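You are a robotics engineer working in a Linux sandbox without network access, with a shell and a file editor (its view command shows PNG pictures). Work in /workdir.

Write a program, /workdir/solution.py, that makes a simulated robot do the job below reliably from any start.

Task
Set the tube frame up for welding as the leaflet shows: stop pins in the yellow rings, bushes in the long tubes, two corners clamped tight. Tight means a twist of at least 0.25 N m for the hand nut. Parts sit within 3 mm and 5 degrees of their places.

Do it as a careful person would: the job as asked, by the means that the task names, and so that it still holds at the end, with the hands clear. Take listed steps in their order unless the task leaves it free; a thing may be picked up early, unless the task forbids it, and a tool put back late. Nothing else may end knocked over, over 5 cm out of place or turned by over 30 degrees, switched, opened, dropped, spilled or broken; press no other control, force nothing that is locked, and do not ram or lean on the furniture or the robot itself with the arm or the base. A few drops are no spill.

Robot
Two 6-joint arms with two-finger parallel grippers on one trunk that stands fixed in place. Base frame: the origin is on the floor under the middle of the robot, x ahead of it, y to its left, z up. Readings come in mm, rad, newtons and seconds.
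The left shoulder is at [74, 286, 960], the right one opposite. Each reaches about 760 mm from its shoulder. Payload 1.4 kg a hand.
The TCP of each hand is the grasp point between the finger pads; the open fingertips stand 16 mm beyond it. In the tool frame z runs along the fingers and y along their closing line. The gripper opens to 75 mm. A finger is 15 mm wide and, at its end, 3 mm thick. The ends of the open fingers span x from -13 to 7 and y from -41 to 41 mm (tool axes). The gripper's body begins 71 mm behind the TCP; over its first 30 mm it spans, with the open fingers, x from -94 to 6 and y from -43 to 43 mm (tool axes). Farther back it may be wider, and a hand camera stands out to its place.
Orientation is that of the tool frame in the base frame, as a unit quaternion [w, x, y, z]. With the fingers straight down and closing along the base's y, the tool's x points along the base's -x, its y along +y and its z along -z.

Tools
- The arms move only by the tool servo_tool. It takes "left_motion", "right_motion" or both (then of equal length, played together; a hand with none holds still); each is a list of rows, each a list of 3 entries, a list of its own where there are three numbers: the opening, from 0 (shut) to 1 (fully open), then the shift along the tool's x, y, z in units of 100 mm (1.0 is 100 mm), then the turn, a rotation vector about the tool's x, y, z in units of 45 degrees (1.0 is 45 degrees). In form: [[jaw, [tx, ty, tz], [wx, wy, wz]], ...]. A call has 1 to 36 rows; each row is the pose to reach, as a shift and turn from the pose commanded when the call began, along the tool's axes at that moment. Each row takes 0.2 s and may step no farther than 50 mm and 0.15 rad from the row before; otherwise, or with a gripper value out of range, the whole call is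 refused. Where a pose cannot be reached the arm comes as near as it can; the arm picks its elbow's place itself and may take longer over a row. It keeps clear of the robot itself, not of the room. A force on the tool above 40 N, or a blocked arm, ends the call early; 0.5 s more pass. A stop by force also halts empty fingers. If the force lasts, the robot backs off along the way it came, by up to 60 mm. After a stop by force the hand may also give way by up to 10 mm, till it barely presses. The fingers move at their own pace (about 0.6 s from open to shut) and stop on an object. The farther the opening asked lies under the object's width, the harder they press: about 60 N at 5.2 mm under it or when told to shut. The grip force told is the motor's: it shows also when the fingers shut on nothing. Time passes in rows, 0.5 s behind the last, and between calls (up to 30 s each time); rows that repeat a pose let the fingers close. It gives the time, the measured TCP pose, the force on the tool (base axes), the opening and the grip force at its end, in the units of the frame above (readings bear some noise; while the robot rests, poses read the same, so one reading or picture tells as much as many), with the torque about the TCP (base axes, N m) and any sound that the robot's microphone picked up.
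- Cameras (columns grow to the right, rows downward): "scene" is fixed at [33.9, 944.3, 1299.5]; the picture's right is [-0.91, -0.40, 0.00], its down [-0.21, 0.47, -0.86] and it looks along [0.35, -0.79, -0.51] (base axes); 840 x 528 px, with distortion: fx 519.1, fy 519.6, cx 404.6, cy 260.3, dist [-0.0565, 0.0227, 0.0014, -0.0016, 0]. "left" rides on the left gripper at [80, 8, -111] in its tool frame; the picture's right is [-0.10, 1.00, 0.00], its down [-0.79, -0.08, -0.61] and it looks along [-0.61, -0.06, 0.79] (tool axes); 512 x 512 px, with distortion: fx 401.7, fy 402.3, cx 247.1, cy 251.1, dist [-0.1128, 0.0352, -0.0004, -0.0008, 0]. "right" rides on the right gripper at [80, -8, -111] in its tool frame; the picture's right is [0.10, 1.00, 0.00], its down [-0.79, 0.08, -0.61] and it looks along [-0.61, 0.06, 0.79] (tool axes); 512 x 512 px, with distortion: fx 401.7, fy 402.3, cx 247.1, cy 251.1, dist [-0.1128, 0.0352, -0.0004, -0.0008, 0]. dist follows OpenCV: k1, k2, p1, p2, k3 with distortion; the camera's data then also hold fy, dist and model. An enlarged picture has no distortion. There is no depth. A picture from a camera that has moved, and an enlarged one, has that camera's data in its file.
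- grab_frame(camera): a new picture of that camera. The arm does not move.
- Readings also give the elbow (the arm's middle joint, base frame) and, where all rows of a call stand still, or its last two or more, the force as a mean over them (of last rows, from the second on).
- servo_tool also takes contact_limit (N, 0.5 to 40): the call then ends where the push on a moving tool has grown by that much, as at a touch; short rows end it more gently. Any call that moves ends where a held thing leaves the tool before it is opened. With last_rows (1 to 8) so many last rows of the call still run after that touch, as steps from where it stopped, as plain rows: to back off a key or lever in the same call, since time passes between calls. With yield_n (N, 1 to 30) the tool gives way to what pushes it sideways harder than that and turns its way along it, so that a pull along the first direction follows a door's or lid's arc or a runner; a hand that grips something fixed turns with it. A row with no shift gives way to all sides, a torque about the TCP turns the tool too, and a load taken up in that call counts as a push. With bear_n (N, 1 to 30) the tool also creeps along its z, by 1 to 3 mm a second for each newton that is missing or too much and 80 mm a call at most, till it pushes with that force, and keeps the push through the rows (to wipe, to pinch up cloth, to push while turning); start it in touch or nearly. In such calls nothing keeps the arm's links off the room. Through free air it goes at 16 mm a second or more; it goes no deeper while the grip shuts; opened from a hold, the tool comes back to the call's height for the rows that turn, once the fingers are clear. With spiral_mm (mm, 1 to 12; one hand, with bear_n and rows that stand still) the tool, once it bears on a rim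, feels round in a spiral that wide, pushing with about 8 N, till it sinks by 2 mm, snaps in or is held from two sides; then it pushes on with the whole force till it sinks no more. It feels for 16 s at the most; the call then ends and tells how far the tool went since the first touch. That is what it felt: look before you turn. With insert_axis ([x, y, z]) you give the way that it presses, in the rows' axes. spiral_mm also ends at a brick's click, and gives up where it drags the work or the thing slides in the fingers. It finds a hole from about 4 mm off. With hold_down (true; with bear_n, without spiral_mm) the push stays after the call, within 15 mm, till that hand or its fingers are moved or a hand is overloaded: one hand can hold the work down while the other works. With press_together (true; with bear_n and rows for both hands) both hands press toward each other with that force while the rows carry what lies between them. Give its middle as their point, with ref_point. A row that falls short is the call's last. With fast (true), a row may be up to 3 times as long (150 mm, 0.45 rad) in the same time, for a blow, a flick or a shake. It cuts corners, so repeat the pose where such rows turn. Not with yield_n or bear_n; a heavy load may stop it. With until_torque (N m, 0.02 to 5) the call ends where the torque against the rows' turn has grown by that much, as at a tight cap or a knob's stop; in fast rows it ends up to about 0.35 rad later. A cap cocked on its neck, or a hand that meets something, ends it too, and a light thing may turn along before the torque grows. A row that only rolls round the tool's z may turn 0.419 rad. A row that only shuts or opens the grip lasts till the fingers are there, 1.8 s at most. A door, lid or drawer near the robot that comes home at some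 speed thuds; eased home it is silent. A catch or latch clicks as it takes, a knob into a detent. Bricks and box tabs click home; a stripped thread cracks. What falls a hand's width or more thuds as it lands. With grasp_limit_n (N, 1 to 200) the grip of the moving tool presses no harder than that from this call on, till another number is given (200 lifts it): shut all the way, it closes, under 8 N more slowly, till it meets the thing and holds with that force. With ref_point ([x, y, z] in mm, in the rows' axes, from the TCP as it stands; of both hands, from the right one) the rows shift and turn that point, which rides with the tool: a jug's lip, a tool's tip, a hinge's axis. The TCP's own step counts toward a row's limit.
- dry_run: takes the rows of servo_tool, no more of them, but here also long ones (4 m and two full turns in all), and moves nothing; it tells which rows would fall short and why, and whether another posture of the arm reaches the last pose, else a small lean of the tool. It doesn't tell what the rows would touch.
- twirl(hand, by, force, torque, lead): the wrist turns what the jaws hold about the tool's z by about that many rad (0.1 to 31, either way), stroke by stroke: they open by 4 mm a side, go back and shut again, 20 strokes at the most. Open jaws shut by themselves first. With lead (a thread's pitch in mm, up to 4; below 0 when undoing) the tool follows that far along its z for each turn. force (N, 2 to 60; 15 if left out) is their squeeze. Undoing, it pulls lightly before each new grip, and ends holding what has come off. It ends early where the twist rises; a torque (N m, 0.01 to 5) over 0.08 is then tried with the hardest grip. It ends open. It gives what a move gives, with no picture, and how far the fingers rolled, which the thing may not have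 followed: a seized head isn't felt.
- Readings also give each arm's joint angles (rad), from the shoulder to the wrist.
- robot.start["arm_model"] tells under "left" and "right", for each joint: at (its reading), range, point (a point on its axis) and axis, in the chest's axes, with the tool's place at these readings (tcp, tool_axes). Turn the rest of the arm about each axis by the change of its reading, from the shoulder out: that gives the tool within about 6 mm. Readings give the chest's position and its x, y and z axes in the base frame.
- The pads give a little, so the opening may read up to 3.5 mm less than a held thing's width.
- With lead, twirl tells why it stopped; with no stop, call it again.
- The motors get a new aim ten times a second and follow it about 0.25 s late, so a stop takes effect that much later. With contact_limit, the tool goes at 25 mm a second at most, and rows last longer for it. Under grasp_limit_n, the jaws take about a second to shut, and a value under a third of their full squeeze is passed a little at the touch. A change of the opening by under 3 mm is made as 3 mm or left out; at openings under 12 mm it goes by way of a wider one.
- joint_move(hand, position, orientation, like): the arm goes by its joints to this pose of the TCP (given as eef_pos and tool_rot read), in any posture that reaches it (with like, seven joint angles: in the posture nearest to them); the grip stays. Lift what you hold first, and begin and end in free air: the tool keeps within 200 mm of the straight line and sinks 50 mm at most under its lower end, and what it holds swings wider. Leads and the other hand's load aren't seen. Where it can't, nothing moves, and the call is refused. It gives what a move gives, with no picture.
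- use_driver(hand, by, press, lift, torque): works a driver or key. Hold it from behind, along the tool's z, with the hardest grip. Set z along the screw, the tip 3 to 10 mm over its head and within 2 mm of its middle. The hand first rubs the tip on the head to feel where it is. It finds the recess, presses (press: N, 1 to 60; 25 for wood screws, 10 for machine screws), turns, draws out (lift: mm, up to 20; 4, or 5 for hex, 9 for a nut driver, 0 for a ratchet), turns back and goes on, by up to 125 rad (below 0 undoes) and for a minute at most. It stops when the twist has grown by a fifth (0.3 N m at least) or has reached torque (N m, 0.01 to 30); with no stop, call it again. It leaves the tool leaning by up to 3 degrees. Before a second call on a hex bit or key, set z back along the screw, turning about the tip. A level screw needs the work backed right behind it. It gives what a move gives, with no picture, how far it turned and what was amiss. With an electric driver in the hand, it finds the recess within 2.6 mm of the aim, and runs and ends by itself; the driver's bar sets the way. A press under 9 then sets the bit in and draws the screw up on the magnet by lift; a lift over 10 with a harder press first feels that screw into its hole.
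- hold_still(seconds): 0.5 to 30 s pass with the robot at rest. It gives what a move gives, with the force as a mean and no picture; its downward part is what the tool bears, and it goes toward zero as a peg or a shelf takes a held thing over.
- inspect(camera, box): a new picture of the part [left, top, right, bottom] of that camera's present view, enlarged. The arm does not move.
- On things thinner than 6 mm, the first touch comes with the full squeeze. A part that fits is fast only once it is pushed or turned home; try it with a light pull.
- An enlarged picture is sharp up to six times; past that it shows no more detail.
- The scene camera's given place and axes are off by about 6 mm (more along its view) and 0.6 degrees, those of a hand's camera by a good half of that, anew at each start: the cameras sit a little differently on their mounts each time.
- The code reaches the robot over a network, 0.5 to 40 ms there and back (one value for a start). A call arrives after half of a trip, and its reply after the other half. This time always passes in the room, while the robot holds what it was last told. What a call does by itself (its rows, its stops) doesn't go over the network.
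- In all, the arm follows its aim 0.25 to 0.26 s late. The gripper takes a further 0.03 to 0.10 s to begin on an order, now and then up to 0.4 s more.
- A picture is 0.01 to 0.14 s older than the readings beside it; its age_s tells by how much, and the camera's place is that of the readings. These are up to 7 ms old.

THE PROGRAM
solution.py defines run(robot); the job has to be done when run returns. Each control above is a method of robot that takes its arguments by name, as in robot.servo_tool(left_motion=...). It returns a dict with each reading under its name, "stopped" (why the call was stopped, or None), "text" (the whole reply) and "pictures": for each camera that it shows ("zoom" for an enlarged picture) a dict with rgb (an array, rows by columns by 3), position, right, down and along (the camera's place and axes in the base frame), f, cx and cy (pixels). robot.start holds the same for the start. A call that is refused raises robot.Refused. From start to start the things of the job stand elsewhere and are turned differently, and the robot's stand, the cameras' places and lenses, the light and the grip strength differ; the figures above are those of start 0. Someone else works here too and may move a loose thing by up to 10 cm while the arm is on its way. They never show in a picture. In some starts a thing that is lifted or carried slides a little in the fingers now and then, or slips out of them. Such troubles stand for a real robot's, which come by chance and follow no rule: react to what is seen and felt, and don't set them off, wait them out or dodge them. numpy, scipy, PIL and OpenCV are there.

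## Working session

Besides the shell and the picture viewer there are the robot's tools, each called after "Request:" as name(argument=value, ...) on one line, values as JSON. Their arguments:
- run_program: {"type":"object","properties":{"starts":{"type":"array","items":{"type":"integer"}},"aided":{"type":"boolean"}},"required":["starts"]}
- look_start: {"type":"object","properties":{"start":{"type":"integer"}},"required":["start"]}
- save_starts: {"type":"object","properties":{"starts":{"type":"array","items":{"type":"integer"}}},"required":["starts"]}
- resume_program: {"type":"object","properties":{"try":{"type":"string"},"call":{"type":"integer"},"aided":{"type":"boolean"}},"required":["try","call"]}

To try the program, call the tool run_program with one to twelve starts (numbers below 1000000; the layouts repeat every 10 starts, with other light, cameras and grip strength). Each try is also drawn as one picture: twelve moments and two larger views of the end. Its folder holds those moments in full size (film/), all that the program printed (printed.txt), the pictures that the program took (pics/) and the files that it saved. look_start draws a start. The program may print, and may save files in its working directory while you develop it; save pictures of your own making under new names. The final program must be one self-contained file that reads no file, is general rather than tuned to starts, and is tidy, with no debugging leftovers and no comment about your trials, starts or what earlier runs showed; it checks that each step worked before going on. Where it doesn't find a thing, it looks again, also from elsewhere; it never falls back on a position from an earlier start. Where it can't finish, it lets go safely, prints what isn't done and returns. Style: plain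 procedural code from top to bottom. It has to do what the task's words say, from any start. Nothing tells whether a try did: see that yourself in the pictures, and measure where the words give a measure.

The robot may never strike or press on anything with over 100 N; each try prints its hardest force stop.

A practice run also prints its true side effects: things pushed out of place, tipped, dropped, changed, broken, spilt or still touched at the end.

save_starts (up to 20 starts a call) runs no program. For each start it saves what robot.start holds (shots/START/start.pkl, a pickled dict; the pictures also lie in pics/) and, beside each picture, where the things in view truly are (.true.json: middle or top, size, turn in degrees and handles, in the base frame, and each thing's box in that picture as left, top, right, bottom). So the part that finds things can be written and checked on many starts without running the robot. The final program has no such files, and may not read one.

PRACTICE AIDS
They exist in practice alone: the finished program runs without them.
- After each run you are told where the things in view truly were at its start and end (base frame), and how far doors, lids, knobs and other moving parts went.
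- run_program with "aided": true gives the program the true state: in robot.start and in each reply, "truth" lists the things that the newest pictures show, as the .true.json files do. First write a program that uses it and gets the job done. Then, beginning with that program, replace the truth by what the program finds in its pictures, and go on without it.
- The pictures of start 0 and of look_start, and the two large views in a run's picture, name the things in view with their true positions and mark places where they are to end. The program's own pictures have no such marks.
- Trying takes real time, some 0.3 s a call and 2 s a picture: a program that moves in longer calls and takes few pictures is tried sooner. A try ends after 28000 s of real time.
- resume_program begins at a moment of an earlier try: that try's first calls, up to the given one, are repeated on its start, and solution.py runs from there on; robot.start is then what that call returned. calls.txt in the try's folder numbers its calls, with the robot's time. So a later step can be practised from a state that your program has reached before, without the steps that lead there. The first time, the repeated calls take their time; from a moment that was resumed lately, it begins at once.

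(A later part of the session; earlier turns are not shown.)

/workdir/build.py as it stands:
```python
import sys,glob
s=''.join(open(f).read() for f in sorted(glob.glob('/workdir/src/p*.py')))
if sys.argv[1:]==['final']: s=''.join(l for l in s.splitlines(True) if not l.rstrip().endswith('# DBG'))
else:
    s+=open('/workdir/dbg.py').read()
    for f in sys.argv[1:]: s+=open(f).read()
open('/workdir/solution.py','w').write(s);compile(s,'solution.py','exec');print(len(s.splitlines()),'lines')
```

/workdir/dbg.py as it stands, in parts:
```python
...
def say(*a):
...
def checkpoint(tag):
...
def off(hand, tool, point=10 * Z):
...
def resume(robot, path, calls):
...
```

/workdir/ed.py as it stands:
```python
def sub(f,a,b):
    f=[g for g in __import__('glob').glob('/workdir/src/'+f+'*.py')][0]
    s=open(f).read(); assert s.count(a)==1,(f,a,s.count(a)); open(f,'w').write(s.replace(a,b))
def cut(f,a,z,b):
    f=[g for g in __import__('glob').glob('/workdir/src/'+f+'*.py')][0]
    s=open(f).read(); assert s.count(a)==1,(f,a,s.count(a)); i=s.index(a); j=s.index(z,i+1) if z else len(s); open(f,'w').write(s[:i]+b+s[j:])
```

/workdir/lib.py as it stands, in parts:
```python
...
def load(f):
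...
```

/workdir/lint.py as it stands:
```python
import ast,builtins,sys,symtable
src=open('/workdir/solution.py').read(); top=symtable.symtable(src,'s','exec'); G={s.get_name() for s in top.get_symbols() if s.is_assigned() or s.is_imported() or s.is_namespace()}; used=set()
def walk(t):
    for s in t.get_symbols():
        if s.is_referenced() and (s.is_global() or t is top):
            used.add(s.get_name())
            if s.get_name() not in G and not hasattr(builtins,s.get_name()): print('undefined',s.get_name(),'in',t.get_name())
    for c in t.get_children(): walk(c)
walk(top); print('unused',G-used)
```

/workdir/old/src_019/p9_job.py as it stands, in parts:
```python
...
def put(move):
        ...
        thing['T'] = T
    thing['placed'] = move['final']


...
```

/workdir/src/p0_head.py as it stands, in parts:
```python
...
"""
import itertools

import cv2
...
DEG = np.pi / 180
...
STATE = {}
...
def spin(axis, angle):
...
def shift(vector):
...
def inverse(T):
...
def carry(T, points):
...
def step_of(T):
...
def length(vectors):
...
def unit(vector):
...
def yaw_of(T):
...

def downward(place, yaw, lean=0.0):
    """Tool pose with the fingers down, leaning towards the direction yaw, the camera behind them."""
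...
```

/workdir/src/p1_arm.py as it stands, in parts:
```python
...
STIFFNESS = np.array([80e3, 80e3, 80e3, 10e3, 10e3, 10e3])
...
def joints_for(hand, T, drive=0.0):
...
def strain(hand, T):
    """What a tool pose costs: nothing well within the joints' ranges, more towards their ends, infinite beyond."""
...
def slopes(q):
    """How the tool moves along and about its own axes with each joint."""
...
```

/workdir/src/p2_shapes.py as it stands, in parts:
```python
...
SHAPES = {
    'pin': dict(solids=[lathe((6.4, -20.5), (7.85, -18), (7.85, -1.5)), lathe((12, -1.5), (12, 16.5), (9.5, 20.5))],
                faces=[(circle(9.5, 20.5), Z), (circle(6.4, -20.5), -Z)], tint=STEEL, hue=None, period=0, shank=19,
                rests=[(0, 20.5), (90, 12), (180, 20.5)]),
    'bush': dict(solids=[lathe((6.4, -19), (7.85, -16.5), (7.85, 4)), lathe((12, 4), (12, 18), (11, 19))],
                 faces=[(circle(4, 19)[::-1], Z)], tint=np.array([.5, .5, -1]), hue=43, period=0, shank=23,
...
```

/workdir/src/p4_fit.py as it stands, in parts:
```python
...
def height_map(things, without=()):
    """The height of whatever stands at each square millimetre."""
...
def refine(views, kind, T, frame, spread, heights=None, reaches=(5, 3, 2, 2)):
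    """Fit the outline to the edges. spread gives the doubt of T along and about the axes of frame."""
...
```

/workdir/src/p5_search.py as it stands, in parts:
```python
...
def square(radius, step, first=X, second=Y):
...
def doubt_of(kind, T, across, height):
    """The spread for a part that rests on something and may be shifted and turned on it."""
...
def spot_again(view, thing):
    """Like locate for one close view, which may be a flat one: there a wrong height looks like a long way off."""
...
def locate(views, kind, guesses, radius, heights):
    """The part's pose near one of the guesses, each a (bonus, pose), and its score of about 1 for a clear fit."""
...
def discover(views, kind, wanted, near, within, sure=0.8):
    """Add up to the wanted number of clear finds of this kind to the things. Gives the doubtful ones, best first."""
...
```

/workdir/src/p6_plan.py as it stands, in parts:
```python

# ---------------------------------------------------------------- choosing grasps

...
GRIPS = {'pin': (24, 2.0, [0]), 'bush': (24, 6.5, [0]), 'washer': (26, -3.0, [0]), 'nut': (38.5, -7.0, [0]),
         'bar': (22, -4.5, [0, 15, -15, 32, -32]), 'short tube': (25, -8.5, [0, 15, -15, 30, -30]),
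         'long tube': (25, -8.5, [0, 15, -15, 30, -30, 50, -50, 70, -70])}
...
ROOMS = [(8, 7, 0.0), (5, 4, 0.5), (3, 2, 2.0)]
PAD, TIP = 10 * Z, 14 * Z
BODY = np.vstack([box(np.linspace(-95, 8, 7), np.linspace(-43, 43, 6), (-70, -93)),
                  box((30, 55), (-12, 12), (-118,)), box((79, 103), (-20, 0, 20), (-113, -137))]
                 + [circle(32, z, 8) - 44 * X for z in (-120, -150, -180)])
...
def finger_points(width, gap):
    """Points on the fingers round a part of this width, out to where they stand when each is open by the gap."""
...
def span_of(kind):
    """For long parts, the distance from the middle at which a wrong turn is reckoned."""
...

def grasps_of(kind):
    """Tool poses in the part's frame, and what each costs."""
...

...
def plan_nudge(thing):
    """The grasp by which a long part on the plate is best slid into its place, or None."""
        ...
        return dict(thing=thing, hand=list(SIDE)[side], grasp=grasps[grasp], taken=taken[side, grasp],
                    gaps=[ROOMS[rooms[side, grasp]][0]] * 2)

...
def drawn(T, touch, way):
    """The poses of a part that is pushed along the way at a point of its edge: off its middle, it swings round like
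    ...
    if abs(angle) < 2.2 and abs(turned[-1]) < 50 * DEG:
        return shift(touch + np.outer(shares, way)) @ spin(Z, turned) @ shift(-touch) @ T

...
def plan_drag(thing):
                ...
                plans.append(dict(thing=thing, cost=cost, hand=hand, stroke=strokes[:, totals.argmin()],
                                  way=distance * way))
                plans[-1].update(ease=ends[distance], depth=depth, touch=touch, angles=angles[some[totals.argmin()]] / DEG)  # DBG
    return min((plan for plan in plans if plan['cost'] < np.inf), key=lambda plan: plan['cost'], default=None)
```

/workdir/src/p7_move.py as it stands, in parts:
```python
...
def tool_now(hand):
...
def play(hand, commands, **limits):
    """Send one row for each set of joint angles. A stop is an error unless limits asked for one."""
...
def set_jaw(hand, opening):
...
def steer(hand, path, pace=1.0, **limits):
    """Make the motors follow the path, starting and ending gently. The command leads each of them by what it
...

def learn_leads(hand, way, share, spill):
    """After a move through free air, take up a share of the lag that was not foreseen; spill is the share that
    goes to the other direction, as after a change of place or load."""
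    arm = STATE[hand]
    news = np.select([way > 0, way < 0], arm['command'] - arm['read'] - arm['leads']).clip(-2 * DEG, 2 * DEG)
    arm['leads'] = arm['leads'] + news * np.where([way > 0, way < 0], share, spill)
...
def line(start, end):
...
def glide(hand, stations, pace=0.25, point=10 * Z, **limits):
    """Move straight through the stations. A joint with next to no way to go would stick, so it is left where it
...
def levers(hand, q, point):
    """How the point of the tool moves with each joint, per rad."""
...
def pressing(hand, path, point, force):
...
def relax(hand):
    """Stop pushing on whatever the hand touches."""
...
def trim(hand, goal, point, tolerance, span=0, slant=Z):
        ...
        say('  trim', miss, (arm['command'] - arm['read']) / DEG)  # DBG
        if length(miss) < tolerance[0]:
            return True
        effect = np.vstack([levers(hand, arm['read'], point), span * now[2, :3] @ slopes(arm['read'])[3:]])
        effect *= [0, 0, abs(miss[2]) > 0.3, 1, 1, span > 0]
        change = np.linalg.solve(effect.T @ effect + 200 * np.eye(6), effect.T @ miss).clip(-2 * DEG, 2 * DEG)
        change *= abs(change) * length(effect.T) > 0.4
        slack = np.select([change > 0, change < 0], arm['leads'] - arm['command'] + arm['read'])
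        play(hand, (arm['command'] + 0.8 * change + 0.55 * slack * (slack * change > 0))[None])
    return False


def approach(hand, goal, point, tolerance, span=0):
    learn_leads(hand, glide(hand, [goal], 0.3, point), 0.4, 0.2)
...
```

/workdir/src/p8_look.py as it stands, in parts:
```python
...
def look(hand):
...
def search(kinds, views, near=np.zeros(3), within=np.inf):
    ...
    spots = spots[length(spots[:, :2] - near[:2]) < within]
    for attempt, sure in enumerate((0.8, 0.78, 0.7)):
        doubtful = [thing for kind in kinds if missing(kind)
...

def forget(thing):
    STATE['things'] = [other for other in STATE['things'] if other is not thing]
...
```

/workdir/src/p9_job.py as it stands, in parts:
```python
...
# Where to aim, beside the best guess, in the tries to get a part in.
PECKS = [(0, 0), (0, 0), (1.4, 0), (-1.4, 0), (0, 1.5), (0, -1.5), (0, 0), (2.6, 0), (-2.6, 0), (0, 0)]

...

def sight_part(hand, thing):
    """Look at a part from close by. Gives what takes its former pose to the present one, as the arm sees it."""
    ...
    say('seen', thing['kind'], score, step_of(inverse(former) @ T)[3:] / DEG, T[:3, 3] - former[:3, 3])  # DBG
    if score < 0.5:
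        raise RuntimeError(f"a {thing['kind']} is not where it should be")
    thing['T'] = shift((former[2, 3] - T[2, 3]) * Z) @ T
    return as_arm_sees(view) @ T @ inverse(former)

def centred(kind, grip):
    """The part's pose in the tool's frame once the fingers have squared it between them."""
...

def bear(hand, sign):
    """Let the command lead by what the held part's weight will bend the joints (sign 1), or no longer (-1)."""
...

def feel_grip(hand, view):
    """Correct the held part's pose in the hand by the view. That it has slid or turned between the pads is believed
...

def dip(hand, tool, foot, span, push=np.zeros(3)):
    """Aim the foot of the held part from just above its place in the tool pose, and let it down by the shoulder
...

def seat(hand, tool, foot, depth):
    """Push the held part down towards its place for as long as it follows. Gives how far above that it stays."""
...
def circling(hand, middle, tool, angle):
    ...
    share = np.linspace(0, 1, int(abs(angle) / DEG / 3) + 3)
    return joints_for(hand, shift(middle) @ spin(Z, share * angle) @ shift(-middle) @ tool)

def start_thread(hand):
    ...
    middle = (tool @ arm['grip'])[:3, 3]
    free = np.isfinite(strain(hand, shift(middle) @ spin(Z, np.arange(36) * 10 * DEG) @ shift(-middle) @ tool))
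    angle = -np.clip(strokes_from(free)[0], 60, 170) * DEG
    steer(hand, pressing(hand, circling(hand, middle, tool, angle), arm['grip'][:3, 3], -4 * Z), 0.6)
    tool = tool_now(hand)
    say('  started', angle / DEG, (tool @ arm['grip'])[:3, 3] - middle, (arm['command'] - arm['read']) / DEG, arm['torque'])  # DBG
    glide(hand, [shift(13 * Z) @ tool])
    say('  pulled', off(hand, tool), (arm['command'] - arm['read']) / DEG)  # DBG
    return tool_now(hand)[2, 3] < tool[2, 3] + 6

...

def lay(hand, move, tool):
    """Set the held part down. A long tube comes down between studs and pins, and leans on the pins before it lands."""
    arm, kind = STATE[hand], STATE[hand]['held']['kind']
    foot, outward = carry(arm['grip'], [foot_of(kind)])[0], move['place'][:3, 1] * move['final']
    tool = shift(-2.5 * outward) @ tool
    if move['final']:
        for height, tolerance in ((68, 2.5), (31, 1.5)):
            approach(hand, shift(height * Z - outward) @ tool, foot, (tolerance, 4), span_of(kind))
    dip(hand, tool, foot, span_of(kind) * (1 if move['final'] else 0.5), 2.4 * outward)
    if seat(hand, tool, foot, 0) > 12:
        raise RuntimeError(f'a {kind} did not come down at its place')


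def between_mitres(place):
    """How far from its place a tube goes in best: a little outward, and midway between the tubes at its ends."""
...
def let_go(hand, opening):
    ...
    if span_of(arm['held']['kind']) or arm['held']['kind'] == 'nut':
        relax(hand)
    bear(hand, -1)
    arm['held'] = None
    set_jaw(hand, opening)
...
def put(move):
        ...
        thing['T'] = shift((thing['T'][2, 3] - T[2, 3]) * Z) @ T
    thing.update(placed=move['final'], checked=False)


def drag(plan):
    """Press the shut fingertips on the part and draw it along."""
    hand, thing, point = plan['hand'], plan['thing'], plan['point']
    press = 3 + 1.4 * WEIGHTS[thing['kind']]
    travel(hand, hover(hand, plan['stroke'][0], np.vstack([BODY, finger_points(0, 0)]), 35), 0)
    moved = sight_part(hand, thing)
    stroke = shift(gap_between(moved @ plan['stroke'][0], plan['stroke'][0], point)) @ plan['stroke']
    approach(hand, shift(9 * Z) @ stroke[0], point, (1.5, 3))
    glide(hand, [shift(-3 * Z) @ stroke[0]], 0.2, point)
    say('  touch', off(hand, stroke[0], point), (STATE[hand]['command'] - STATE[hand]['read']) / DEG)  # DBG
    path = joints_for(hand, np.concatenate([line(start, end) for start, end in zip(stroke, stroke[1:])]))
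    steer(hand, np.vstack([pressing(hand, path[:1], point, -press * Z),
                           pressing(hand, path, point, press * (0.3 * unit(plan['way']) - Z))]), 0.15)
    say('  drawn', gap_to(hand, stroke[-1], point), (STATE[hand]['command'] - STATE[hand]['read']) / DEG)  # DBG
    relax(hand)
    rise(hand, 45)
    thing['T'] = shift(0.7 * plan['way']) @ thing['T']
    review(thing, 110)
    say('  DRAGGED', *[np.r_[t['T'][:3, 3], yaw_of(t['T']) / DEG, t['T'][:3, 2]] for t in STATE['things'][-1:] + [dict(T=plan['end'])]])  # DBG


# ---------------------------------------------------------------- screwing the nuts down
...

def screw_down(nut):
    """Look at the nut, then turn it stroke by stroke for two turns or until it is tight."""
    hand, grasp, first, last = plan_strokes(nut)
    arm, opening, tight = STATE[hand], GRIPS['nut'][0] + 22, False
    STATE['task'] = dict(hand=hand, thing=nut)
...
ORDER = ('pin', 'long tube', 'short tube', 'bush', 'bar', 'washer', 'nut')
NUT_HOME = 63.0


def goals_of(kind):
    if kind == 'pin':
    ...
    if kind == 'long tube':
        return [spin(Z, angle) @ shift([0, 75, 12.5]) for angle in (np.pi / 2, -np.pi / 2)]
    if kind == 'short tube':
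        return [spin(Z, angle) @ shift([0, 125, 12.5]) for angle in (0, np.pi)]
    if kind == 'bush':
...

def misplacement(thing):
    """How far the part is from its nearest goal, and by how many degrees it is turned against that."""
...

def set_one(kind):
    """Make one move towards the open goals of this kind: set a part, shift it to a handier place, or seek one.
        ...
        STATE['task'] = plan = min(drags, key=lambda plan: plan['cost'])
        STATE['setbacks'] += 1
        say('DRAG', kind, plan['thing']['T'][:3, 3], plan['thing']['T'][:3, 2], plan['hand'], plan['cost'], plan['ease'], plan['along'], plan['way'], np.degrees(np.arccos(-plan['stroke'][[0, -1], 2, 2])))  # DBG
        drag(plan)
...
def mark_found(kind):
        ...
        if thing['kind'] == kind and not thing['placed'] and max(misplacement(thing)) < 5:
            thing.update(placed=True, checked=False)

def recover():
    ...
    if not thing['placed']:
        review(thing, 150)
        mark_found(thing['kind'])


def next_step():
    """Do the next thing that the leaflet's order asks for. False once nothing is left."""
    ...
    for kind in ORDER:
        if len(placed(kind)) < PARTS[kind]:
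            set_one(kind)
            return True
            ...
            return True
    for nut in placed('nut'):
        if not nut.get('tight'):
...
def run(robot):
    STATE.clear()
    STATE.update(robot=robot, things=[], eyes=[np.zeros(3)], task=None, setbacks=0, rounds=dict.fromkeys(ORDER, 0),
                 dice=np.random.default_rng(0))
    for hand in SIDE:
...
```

```bash
cd /workdir && python3 - <<'E'
from ed import *
# settle
sub('p7','''def learn_leads(hand, way, share, spill):
    """After a move through free air, take up a share of the lag that was not foreseen; spill is the share that
    goes to the other direction, as after a change of place or load."""
    arm = STATE[hand]
''','''def settle(hand):
    """Wait while the arm lags more than it should and still moves, as it does after it was stretched far."""
    arm = STATE[hand]
    for _ in range(3):
        before, lag = arm['read'], arm['command'] - arm['read']
        if abs(lag - lag.clip(arm['leads'][1], arm['leads'][0])).max() < 0.5 * DEG:
            return
        play(hand, arm['command'][None])
        say('  settled', (lag - lag.clip(arm['leads'][1], arm['leads'][0])) / DEG, (arm['read'] - before) / DEG)  # DBG
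        if abs(arm['read'] - before).max() < 0.15 * DEG:
            return


def learn_leads(hand, way, share, spill):
    """After a move through free air, take up a share of the lag that was not foreseen; spill is the share that
    goes to the other direction, as after a change of place or load."""
    arm = STATE[hand]
    settle(hand)
''')
# search
cut('p8',"    for attempt, sure in enumerate((0.8, 0.78, 0.7)):","def forget",'''    for attempt, sure in enumerate((0.8, 0.78, 0.76)):
        doubtful = [thing for kind in kinds if missing(kind)
                    for thing in discover(views, kind, missing(kind), near, within, sure)[:missing(kind) + 1]]
        if attempt == 2 or not any(missing(kind) for kind in kinds):
            break
        for thing in doubtful:
            views += look_over(thing['T'][:3, 3] + square(10, 10), 2, 200)
        if attempt or not doubtful:
            views += look_over(spots, 8 if within > 200 else 3, 260)
    for thing in doubtful:
        if thing['score'] > 0.62 and missing(thing['kind']):
            STATE['things'].append(thing)


''')
# grasp / take / nudge
cut('p9','def sight_part(hand, thing):','def centred','''def sight_part(hand, thing, needed=True):
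    """Look at a part from close by. Gives what takes its former pose to the present one, as the arm sees it."""
    view, former = look(hand), thing['T']
    score, T = spot_again(view, thing)
    say('seen', thing['kind'], score, step_of(inverse(former) @ T)[3:] / DEG, T[:3, 3] - former[:3, 3])  # DBG
    if score < 0.5 and needed:
        raise RuntimeError(f"a {thing['kind']} is not where it should be")
    if score < 0.5:
        return as_arm_sees(view)
    thing['T'] = shift((former[2, 3] - T[2, 3]) * Z) @ T
    return as_arm_sees(view) @ T @ inverse(former)


''')
cut('p9','def bear(hand, sign):','def feel_grip','''def bear(hand, share):
    """Let the command lead by what this share of the held part's weight will bend the joints; below 0, no longer."""
    arm = STATE[hand]
    weight = share * WEIGHTS[arm['held']['kind']] * Z
    arm['leads'] = arm['leads'] + pressing(hand, [arm['read']], arm['grip'][:3, 3], weight) - arm['read']


def close_on(move, needed=True):
    """Look at the part once more and grasp it. Gives the pose in which the arm found it."""
    hand, thing, kind, gap = move['hand'], move['thing'], move['thing']['kind'], move['gaps'][0]
    arm, width, tool = STATE[hand], GRIPS[kind][0], move['taken'] @ move['grasp']
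    travel(hand, hover(hand, tool, np.vstack([BODY, finger_points(width + 2 * gap, 0)]), 40), width + 2 * gap)
    taken = sight_part(hand, thing, needed) @ move['taken']
    tool = taken @ move['grasp']
    if not in_reach(hand, tool):
        raise RuntimeError(f'a {kind} is out of reach for this grasp')
    approach(hand, shift(27 * Z) @ tool, PAD, (gap / 3, 4), span_of(kind) / 2)
    glide(hand, [tool])
    if gap_to(hand, tool, PAD)[2] < -8:
        raise RuntimeError(f'the fingers did not get down beside a {kind}')
    trim(hand, tool, PAD, (1.6, 1), span_of(kind))
    set_jaw(hand, 0)
    say('closed', arm['width'], off(hand, tool))  # DBG
    if not -4.5 < arm['width'] - width < (4.5 if kind == 'nut' else 2):
        raise RuntimeError(f'the fingers did not close on a {kind}')
    arm['grip'] = centred(kind, inverse(tool_now(hand)) @ taken)
    return taken


def take(move):
    hand, thing = move['hand'], move['thing']
    close_on(move)
    STATE[hand]['held'], thing['placed'] = thing, False
    bear(hand, 1)
    rise(hand, 40)


def nudge(move):
    """Grasp a long part where it lies and slide it into its place, with some of its weight taken off the plate."""
    hand, thing, kind = move['hand'], move['thing'], move['thing']['kind']
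    arm, former, goal = STATE[hand], thing['T'], nearest_goal(thing)
    flat = shift((goal - former)[:3, 3] * [1, 1, 0]) @ about(former[:3, 3], turn_to(kind, former, goal))
    taken = close_on(move, False)
    middle, seen = arm['grip'][:3, 3], taken @ inverse(move['taken'])
    tool = seen @ flat @ inverse(seen) @ taken @ inverse(arm['grip'])
    lifting = pressing(hand, [arm['read']], middle, 0.4 * WEIGHTS[kind] * Z)[0] - arm['read']
    lifting[1] += arm['leads'][1, 1] - arm['leads'][:, 1].mean()
    play(hand, np.linspace(arm['command'], arm['read'] + arm['leads'].mean(0) + lifting, 4)[1:])
    for _ in range(3):
        if trim(hand, tool, middle, (0.5, 9), span_of(kind)) or abs(arm['command'] - arm['read']).max() > 4 * DEG:
            break
    say('NUDGED', kind, step_of(flat @ former)[:2] - former[:2, 3], turn_to(kind, former, goal) / DEG, gap_to(hand, tool, middle), (arm['command'] - arm['read']) / DEG)  # DBG
    thing['T'] = flat @ former
    relax(hand)
    set_jaw(hand, GRIPS[kind][0] + 2 * move['gaps'][1])
    rise(hand, 45)


''')
sub('p0','def downward(','''def about(place, angle):
    """The turn about the vertical through the place."""
    return shift(place) @ spin(Z, angle) @ shift(-place)


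def downward(''')
sub('p6',"return shift(touch + np.outer(shares, way)) @ spin(Z, turned) @ shift(-touch) @ T","return shift(np.outer(shares, way)) @ about(touch, turned) @ T")
sub('p9',"joints_for(hand, shift(middle) @ spin(Z, share * angle) @ shift(-middle) @ tool)","joints_for(hand, about(middle, share * angle) @ tool)")
sub('p9',"strain(hand, shift(middle) @ spin(Z, np.arange(36) * 10 * DEG) @ shift(-middle) @ tool)","strain(hand, about(middle, np.arange(36) * 10 * DEG) @ tool)")
# dip / lay
cut('p9','def dip(hand, tool, foot, span, push','def seat','''def dip(hand, tool, foot, span):
    """Aim the foot of the held part from just above its place in the tool pose, and let it down by the shoulder
    alone, so that the other joints keep the aim."""
    arm, above = STATE[hand], 5 + span / 12
    learn_leads(hand, glide(hand, [shift((above + 2) * Z) @ tool], 0.3, foot), 0.4, 0.2)
    swing = levers(hand, arm['read'], foot)[:, 1]
    trim(hand, shift(above * swing / swing[2]) @ tool, foot, (0.7, 3), span, swing / swing[2])
    before = off(hand, tool, foot)  # DBG
    down = (gap_to(hand, tool, foot)[2] - 8) / swing[2] + arm['leads'][0, 1] - arm['command'][1] + arm['read'][1]
    play(hand, arm['command'] + np.outer([0.3, 0.5, 0.7, 0.85, 1], down * np.eye(6)[1]))
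    say('  dip', before[:3], off(hand, tool, foot), (arm['command'] - arm['read']) / DEG)  # DBG


''')
cut('p9','def lay(hand, move, tool):','def between_mitres','''def lay(hand, move, tool):
    """Set the held part down. A long tube comes down midway between the stud and the pins."""
    arm, kind = STATE[hand], STATE[hand]['held']['kind']
    foot = carry(arm['grip'], [foot_of(kind)])[0]
    if move['final']:
        tool = shift(-3.2 * move['place'][:3, 1]) @ tool
        for height, tolerance in ((68, 2.5), (31, 1.5)):
            approach(hand, shift(height * Z) @ tool, foot, (tolerance, 4), span_of(kind))
    dip(hand, tool, foot, span_of(kind) * (1 if move['final'] else 0.5))
    if seat(hand, tool, foot, 0) > 12:
        raise RuntimeError(f'a {kind} did not come down at its place')


''')
sub('p9',"""    tool = tool_now(hand)
    say('  started'""","""    relax(hand)
    tool = tool_now(hand)
    say('  started'""")
sub('p9',"""    glide(hand, [shift(13 * Z) @ tool])
    say('  pulled', off(hand, tool), (arm['command'] - arm['read']) / DEG)  # DBG
    return tool_now(hand)[2, 3] < tool[2, 3] + 6""","""    glide(hand, [shift(18 * Z) @ tool])
    say('  pulled', off(hand, tool), (arm['command'] - arm['read']) / DEG)  # DBG
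    return tool_now(hand)[2, 3] < tool[2, 3] + 7""")
sub('p9',"    thing.update(placed=move['final'], checked=False)","    thing['placed'] = move['final']")
cut('p9','def drag(plan):','# ------','''def drag(plan):
    """Hook the shut fingers behind the part and draw it along."""
    hand, thing, stroke, weight = plan['hand'], plan['thing'], plan['stroke'], WEIGHTS[plan['thing']['kind']]
    end = drawn(thing['T'], plan['touch'], plan['way'])[-1]
    travel(hand, hover(hand, stroke[0], np.vstack([BODY, finger_points(0, 0)]), plan['depth'] + 30), 0)
    stroke = shift(gap_between(sight_part(hand, thing, False) @ stroke[0], stroke[0], TIP)) @ stroke
    approach(hand, shift((plan['depth'] + 7) * Z) @ stroke[0], TIP, (1.5, 3))
    glide(hand, [stroke[0]], 0.2, TIP)
    say('  touch', off(hand, stroke[0], TIP), (STATE[hand]['command'] - STATE[hand]['read']) / DEG)  # DBG
    path = joints_for(hand, np.concatenate([line(start, stop) for start, stop in zip(stroke, stroke[1:])]))
    down, forward = -(0.9 + weight / 2) * Z, weight / 2 * unit(plan['way'])
    steer(hand, np.vstack([pressing(hand, path[:1], TIP, down), pressing(hand, path, TIP, down + forward)]), 0.15)
    say('  drawn', gap_to(hand, stroke[-1], TIP), (STATE[hand]['command'] - STATE[hand]['read']) / DEG)  # DBG
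    relax(hand)
    rise(hand, 45)
    thing['T'] = shift(-0.15 * plan['way']) @ end
    review(thing, 130)
    say('  DRAGGED', *[np.r_[t['T'][:3, 3], yaw_of(t['T']) / DEG, t['T'][:3, 2]] for t in STATE['things'][-1:] + [dict(T=end)]])  # DBG


''')
sub('p6',"""                                  way=distance * way))
                plans[-1].update(ease=ends[distance], depth=depth, touch=touch, angles""","""                                  touch=touch, way=distance * way, depth=depth))
                plans[-1].update(ease=ends[distance], angles""")
sub('p9',"""    if score < 0.5:
        raise RuntimeError('a nut is not on its stud')""","""    if score < 0.5:
        nut['placed'] = False
        raise RuntimeError('a nut is not on its stud')""")
sub('p9',"shift([0, 75, 12.5])","shift([0, 75.3, 12.5])")
sub('p9',"shift([0, 125, 12.5])","shift([0, 125.3, 12.5])")
cut('p9','def misplacement(thing):','def set_one','''def nearest_goal(thing):
    return min(goals_of(thing['kind']), key=lambda goal: length((thing['T'] - goal)[:3, 3]), default=shift(999 * Z))


def turn_to(kind, T, goal):
    """The least turn about the vertical that makes a long part lie as at the goal."""
    period = SHAPES[kind]['period'] * DEG
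    return (yaw_of(goal) - yaw_of(T) + period / 2) % period - period / 2 if span_of(kind) else 0


def misplacement(thing):
    """How far the part is from its nearest goal, and by how many degrees it is turned against that. A nut may be
    screwed down."""
    kind, T, goal = thing['kind'], thing['T'], nearest_goal(thing)
    away = (T - goal)[:3, 3] * [1, 1, kind != 'nut' or T[2, 3] < NUT_HOME - 5]
    return length(away), (abs(turn_to(kind, T, goal)) + np.arccos(min(T[2, 2], 1))) / DEG


def measure_frame():
    """Measure the tubes and bars on the plate from above. Gives them, each with the score of its fit."""
    things = placed('long tube') + placed('short tube') + placed('bar')
    spots = np.vstack([carry(thing['T'], np.outer([-2, 0, 2], span_of(thing['kind']) * X) + 12 * Z) for thing in things])
    views = look_over(spots, 3, 260)
    for thing in things:
        kind, heights = thing['kind'], height_map(STATE['things'], [thing])
        thing['score'], T = locate(views, kind, [(0, thing['T'])], 6, heights)
        if thing['score'] > 0.4:
            thing['T'] = refine(views, kind, T, shift(T[:3, 3]), doubt_of(kind, T, 1.5, 0.1), heights)
        say('INSPECT', kind, thing['score'], thing['T'][:3, 3], yaw_of(thing['T']) / DEG, *misplacement(thing))  # DBG
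    return things


def badness(thing, allowed):
    """Above 1, the part sits too far off its place. A tube's turn counts by what it makes at the ends."""
    away, turned = misplacement(thing)
    return max(away, turned * (2 * span_of(thing['kind']) * DEG if 'tube' in thing['kind'] else 0.7)) / allowed


def true_up(kind):
    """Before the parts of this kind go on, slide the tubes and bars that sit badly into their places. One that is
    far off has to be set again. The demands ease with each round."""
    allowed = min(ALLOWED[kind] + 0.15 * STATE['rounds'][kind], 2.6)
    things = sorted(measure_frame(), key=lambda thing: -badness(thing, allowed))
    STATE['rounds'][kind] += 1
    STATE['trued'][kind] = STATE['rounds'][kind] > 9 or badness(things[0], allowed) < 1
    for thing in things:
        if thing['score'] < 0.25 and is_free(thing):
            STATE['trued'][kind], thing['placed'] = False, False
            review(thing, 150)
            mark_found(thing['kind'])
            return
    for thing in things[:2 * (not STATE['trued'][kind])]:
        if badness(thing, allowed) >= 1:
            STATE['task'] = move = plan_nudge(thing)
            if move:
                say('NUDGE', thing['kind'], move['hand'], move['grasp'][:3, 3], move['gaps'])  # DBG
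                nudge(move)
            elif badness(thing, 2.6) > 1 and is_free(thing):
                thing['placed'] = False


def is_free(thing):
    """Whether nothing of a later step rests on the part or hems it in."""
    return not placed({'long tube': 'bush', 'short tube': 'bar', 'bar': 'washer'}[thing['kind']])


''')
sub('p9',"NUT_HOME = 63.0\n","""NUT_HOME = 63.0
# How far the tubes and bars may sit off their places before the parts of a kind go on.
ALLOWED = {'short tube': 1.1, 'bar': 1.4, 'washer': 1.9}
""")
sub('p9',"plan['ease'], plan['along'], plan['way'], np.degrees(np.arccos(-plan['stroke'][[0, -1], 2, 2])))","plan['ease'], plan['depth'], plan['way'], plan['angles'])")
sub('p9',"""        STATE['setbacks'] += 1
        say('DRAG'""","""        STATE['setbacks'] += 0.7
        say('DRAG'""")
sub('p9',"            thing.update(placed=True, checked=False)","            thing['placed'] = True")
sub('p9',"        review(thing, 150)\n        mark_found(thing['kind'])\n\n\ndef next_step","        review(thing, 150 if STATE['setbacks'] < 3 else 240)\n        mark_found(thing['kind'])\n\n\ndef next_step")
cut('p9',"""        if len(placed(kind)) < PARTS[kind]:
            set_one(kind)""","    for nut in placed('nut')","""        if kind in ALLOWED and not STATE['trued'][kind]:
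            checkpoint(kind)  # DBG
            true_up(kind)
            return True
        if len(placed(kind)) < PARTS[kind]:
            set_one(kind)
            return True
""")
sub('p9',"""            screw_down(nut)
            return True
    return False""","""            screw_down(nut)
            return True
    measure_frame()
    return False""")
sub('p9',"""rounds=dict.fromkeys(ORDER, 0),
                 dice""","""rounds=dict.fromkeys(ALLOWED, 0),
                 trued=dict.fromkeys(ALLOWED, False), dice""")
sub('p9',"(0, -1.5), (0, 0), (2.6, 0), (-2.6, 0), (0, 0)]","(0, -1.5), (2.6, 0), (-2.6, 0)]")
sub('p0',"import itertools\n","import functools\nimport itertools\n")
sub('p6',"def grasps_of(kind):","@functools.lru_cache(None)\ndef grasps_of(kind):")
E
python3 build.py && python3 lint.py
```

```text
2146 lines
unused {'resume', '_'}
```

```bash
cd /workdir && cat r.py; cat build.py; grep -h INSPECT runs/020_start4*/log.txt | awk '{print $5,$6,$7}' | sed 's/tube //' | awk '{print $1, $2}' | sort | awk '{a[$1]=a[$1]" "$2} END{for(k in a) print k, a[k]}' | cut -c1-500; grep -E "checkpoint|INSPECT" runs/020_start46/log.txt | tail -42 | tr -s ' ' | cut -c1-110
```

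```text
def assemble(): pass
import sys,glob
s=''.join(open(f).read() for f in sorted(glob.glob('/workdir/src/p*.py')))
if sys.argv[1:]==['final']: s=''.join(l for l in s.splitlines(True) if not l.rstrip().endswith('# DBG'))
else:
    s+=open('/workdir/dbg.py').read()
    for f in sys.argv[1:]: s+=open(f).read()
open('/workdir/solution.py','w').write(s);compile(s,'solution.py','exec');print(len(s.splitlines()),'lines')
short  0.73 0.8 0.82 0.82 0.85 0.86 0.87 0.87 0.88 0.89 0.9 0.93 0.93 0.93 0.93 0.93 0.94 0.94 0.94 0.96 0.97 0.97 0.97 0.97 0.97 0.97 0.97 0.97 0.98 0.98 0.98 0.99 1.0 1.01
long  0.93 0.93 0.94 0.94 0.95 0.95 0.96 0.96 0.96 0.97 0.97 0.97 0.97 0.97 0.98 0.98 0.98 0.98 0.98 0.99 0.99 0.99 0.99 0.99 0.99 0.99 1.0 1.0 1.0 1.01 1.01 1.01 1.01 1.01 1.01 1.01 1.01 1.01 1.02 1.02 1.02 1.02 1.02 1.02 1.02 1.02 1.02 1.02 1.02 1.02 1.02 1.02 1.02 1.02 1.03 1.03 1.03 1.03 1.03 1.03 1.03 1.03 1.03 1.03 1.03 1.03 1.03 1.04
bar  0.86 0.87 0.88 0.89 0.89 0.89 0.89 0.9 0.9 0.91 0.92 0.92 0.93 0.93
[155 277s 55:40] checkpoint pin
[173 308s 56:26] checkpoint pin
[191 343s 57:19] checkpoint pin
[217 388s 58:24] checkpoint pin
[229 414s 59:01] checkpoint pin
[254 448s 59:54] checkpoint pin
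[274 486s 00:49] checkpoint pin
[291 531s 01:48] checkpoint pin
[316 567s 02:46] checkpoint pin
[341 613s 03:50] checkpoint long tube
[368 650s 04:40] checkpoint long tube
[396 691s 05:45] INSPECT long tube 1.03 [75.83 -0.04 12.47] -89.97 0.83 0.03
[396 691s 05:45] INSPECT long tube 1.03 [-75.52 1.36 12.45] 89.85 1.45 0.15
[396 691s 05:45] checkpoint short tube
[417 723s 06:34] checkpoint short tube
[439 757s 07:25] checkpoint short tube
[473 814s 08:47] INSPECT long tube 1.01 [75.79 -0.23 12.46] -90.02 0.82 0.02
[473 814s 08:48] INSPECT long tube 1.02 [-75.7 1.13 12.45] 90.01 1.33 0.01
[473 814s 08:48] INSPECT short tube 0.93 [ -0.88 -123.59 12.46] -179.47 1.66 0.53
[473 814s 08:48] INSPECT short tube 0.93 [ -0.42 124.97 12.49] 0.13 0.42 0.13
[473 814s 08:48] checkpoint bush
[498 852s 09:45] checkpoint bush
[521 888s 10:40] checkpoint bar
[547 930s 11:38] checkpoint bar
[565 979s 12:38] checkpoint bar
[604 1046s 14:06] INSPECT long tube 0.97 [75.81 -0.04 12.45] -89.99 0.81 0.01
[604 1046s 14:06] INSPECT long tube 0.96 [-75.75 1.61 12.47] 90.04 1.77 0.04
[604 1046s 14:06] INSPECT short tube 0.82 [ -0.93 -123.55 12.45] -179.43 1.73 0.57
[604 1046s 14:06] INSPECT short tube 0.87 [ 2.21 124.98 12.5 ] 0.2 2.21 0.21
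[604 1046s 14:06] INSPECT bar 0.93 [-49.65 99.93 32.08] 45.74 0.37 0.74
[604 1046s 14:06] INSPECT bar 0.88 [ 49.97 -99.78 32.06] 46.09 0.23 1.09
[604 1046s 14:06] checkpoint washer
[621 1079s 14:46] checkpoint washer
[639 1107s 15:22] checkpoint nut
[664 1157s 16:25] checkpoint nut
[684 1198s 17:16] checkpoint nut
[711 1270s 18:39] checkpoint nut
[739 1346s 20:09] checkpoint nut
[770 1426s 22:02] checkpoint nut
[808 1511s 23:41] checkpoint nut
[841 1600s 25:26] checkpoint nut
[875 1692s 27:15] checkpoint end
```

```bash
cd /workdir && python3 - <<'E'
from ed import *
cut('p9','def nudge(move):','def feel_grip','''def nudge(move):
    """Grasp a long part where it lies and slide it into its place."""
    hand, thing, kind = move['hand'], move['thing'], move['thing']['kind']
    arm, former, goal = STATE[hand], thing['T'], nearest_goal(thing)
    wanted = shift((goal - former)[:3, 3] * [1, 1, 0]) @ about(former[:3, 3], turn_to(kind, former, goal))
    tool = close_on(move, False) @ inverse(move['taken']) @ wanted @ move['taken'] @ inverse(arm['grip'])
    say('  wanted', (wanted @ former - former)[:2, 3], turn_to(kind, former, goal) / DEG)  # DBG
    shove(hand, tool, arm['grip'][:3, 3], span_of(kind), WEIGHTS[kind])
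    thing['T'] = wanted @ former
    relax(hand)
    set_jaw(hand, GRIPS[kind][0] + 2 * move['gaps'][0])
    rise(hand, 45)


''')
sub('p7','def approach(hand,','''def shove(hand, goal, point, span, weight):
    """Slide what the hand grips until the point of the tool is at its place in the goal pose. The hand takes some
    of the weight, and pushes and twists harder step by step."""
    arm, force, twist = STATE[hand], 0.3 * weight * Z, 0.0
    for _ in range(18):
        now, q = tool_now(hand), arm['read']
        miss, angle = gap_to(hand, goal, point) * [1, 1, 0], step_of(goal @ inverse(now))[5]
        say('  shove', miss[:2], angle / DEG, force, twist, (arm['command'] - q) / DEG, gap_to(hand, goal, point)[2])  # DBG
        if length(np.r_[miss, span * angle]) < 0.5 or length(force[:2]) > 1.5 + 0.6 * weight:
            return
        force, twist = force + 0.17 * miss / max(1, length(miss) / 2.5), twist + 7000 * np.clip(angle, -0.03, 0.03)
        change = joints_for(hand, shift(miss) @ about(carry(now, [point])[0], angle) @ now) - joints_for(hand, now)
        push = (force @ levers(hand, q, point) + twist * now[2, :3] @ slopes(q)[3:]) / STIFFNESS
        way = np.tanh(change / (0.1 * DEG))
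        play(hand, (q + push + arm['leads'].mean(0) + 0.8 * way * (arm['leads'][0] - arm['leads'][1]) / 2)[None])


def approach(hand,''')
sub('p7',"""        change *= abs(change) * length(effect.T) > 0.4
""","""        change *= abs(change) * length(effect.T) > 0.4
        if not change.any():
            return
""")
sub('p7',"""        if length(miss) < tolerance[0]:
            return True
""","""        if length(miss) < tolerance[0]:
            return
""")
sub('p7',"""(slack * change > 0))[None])
    return False
""","""(slack * change > 0))[None])
""")
sub('p6',"gaps=[ROOMS[rooms[side, grasp]][0]] * 2)","gaps=[ROOMS[rooms[side, grasp]][0]])")
sub('p9',"if thing['score'] < 0.25 and is_free(thing):","if thing['score'] < 0.45 and is_free(thing):")
E
cat > r.py <<'E'

def _run(robot):
    resume(robot, '/workdir/runs/020_start46/state_0521.pkl', 521)
    STATE['table'] = STATE['table'][:, 0].min(0), STATE['table'][:, 0].max(0)
    STATE.update(rounds=dict.fromkeys(ALLOWED, 0), trued=dict.fromkeys(ALLOWED, False))
    ALLOWED['bar'] = 0.5
    for i in range(3):
        true_up('bar')
    measure_frame()
E
python3 build.py r.py; python3 lint.py
```

```text
2166 lines
unused {'_'}
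```

Request:
resume_program(try="020_start46", call=521)

```text
start 46: the program ran to its end; ended at 1094 s after 157 calls; force stops 0; side effects: none; picture: runs/021_start46/film.png
truly, at the start (base frame, mm): stop pin middle [638.0, 63.0, 760.0], turned -24.0 degrees; stop pin middle [554.0, -98.0, 760.0], turned 65.0 degrees; stop pin middle [392.0, -213.0, 760.0], turned -82.0 degrees; stop pin middle [385.0, -296.0, 760.0], turned 139.0 degrees; stop pin middle [415.0, -132.0, 760.0], turned 97.0 degrees; stop pin middle [451.0, -288.0, 760.0], turned 95.0 degrees; stop pin middle [650.0, -195.0, 760.0], turned 143.0 degrees; stop pin middle [658.0, -419.0, 760.0], turned -109.0 degrees; long tube middle [519.0, 406.0, 752.0], turned 175.0 degrees; long tube middle [524.0, 317.0, 752.0], turned 2.0 degrees; short tube middle [524.0, 623.0, 752.0], turned 81.0 degrees; short tube middle [455.0, 478.0, 752.0], turned -5.0 degrees; bronze bush middle [540.0, -435.0, 759.0], turned 66.0 degrees; clamp bar middle [322.0, -9.0, 747.0], turned -88.0 degrees; thick washer middle [420.0, -375.0, 744.0], turned 135.0 degrees; bronze bush middle [296.0, -100.0, 759.0], turned -104.0 degrees
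truly, at the end (base frame, mm): stop pin middle [580.0, 0.0, 775.0], turned -5.0 degrees; stop pin middle [380.0, 200.0, 775.0], turned 44.0 degrees; stop pin middle [380.0, 0.0, 775.0], turned -41.0 degrees; stop pin middle [430.0, 250.0, 775.0], turned -111.0 degrees; stop pin middle [430.0, -50.0, 775.0], turned -13.0 degrees; stop pin middle [530.0, -50.0, 775.0], turned 123.0 degrees; stop pin middle [580.0, 200.0, 775.0], turned 11.0 degrees; stop pin middle [530.0, 251.0, 775.0], turned 50.0 degrees; long tube middle [555.0, 99.0, 786.0], turned 89.0 degrees; long tube middle [405.0, 98.0, 786.0], turned -90.0 degrees; short tube middle [483.0, 225.0, 786.0], turned 179.0 degrees; short tube middle [479.0, -26.0, 786.0], turned 0.0 degrees; bronze bush middle [555.0, 99.0, 794.0], turned 46.0 degrees; clamp bar middle [322.0, -9.0, 747.0], turned -88.0 degrees; thick washer middle [420.0, -375.0, 744.0], turned 135.0 degrees; bronze bush middle [405.0, 98.0, 794.0], turned -114.0 degrees
```

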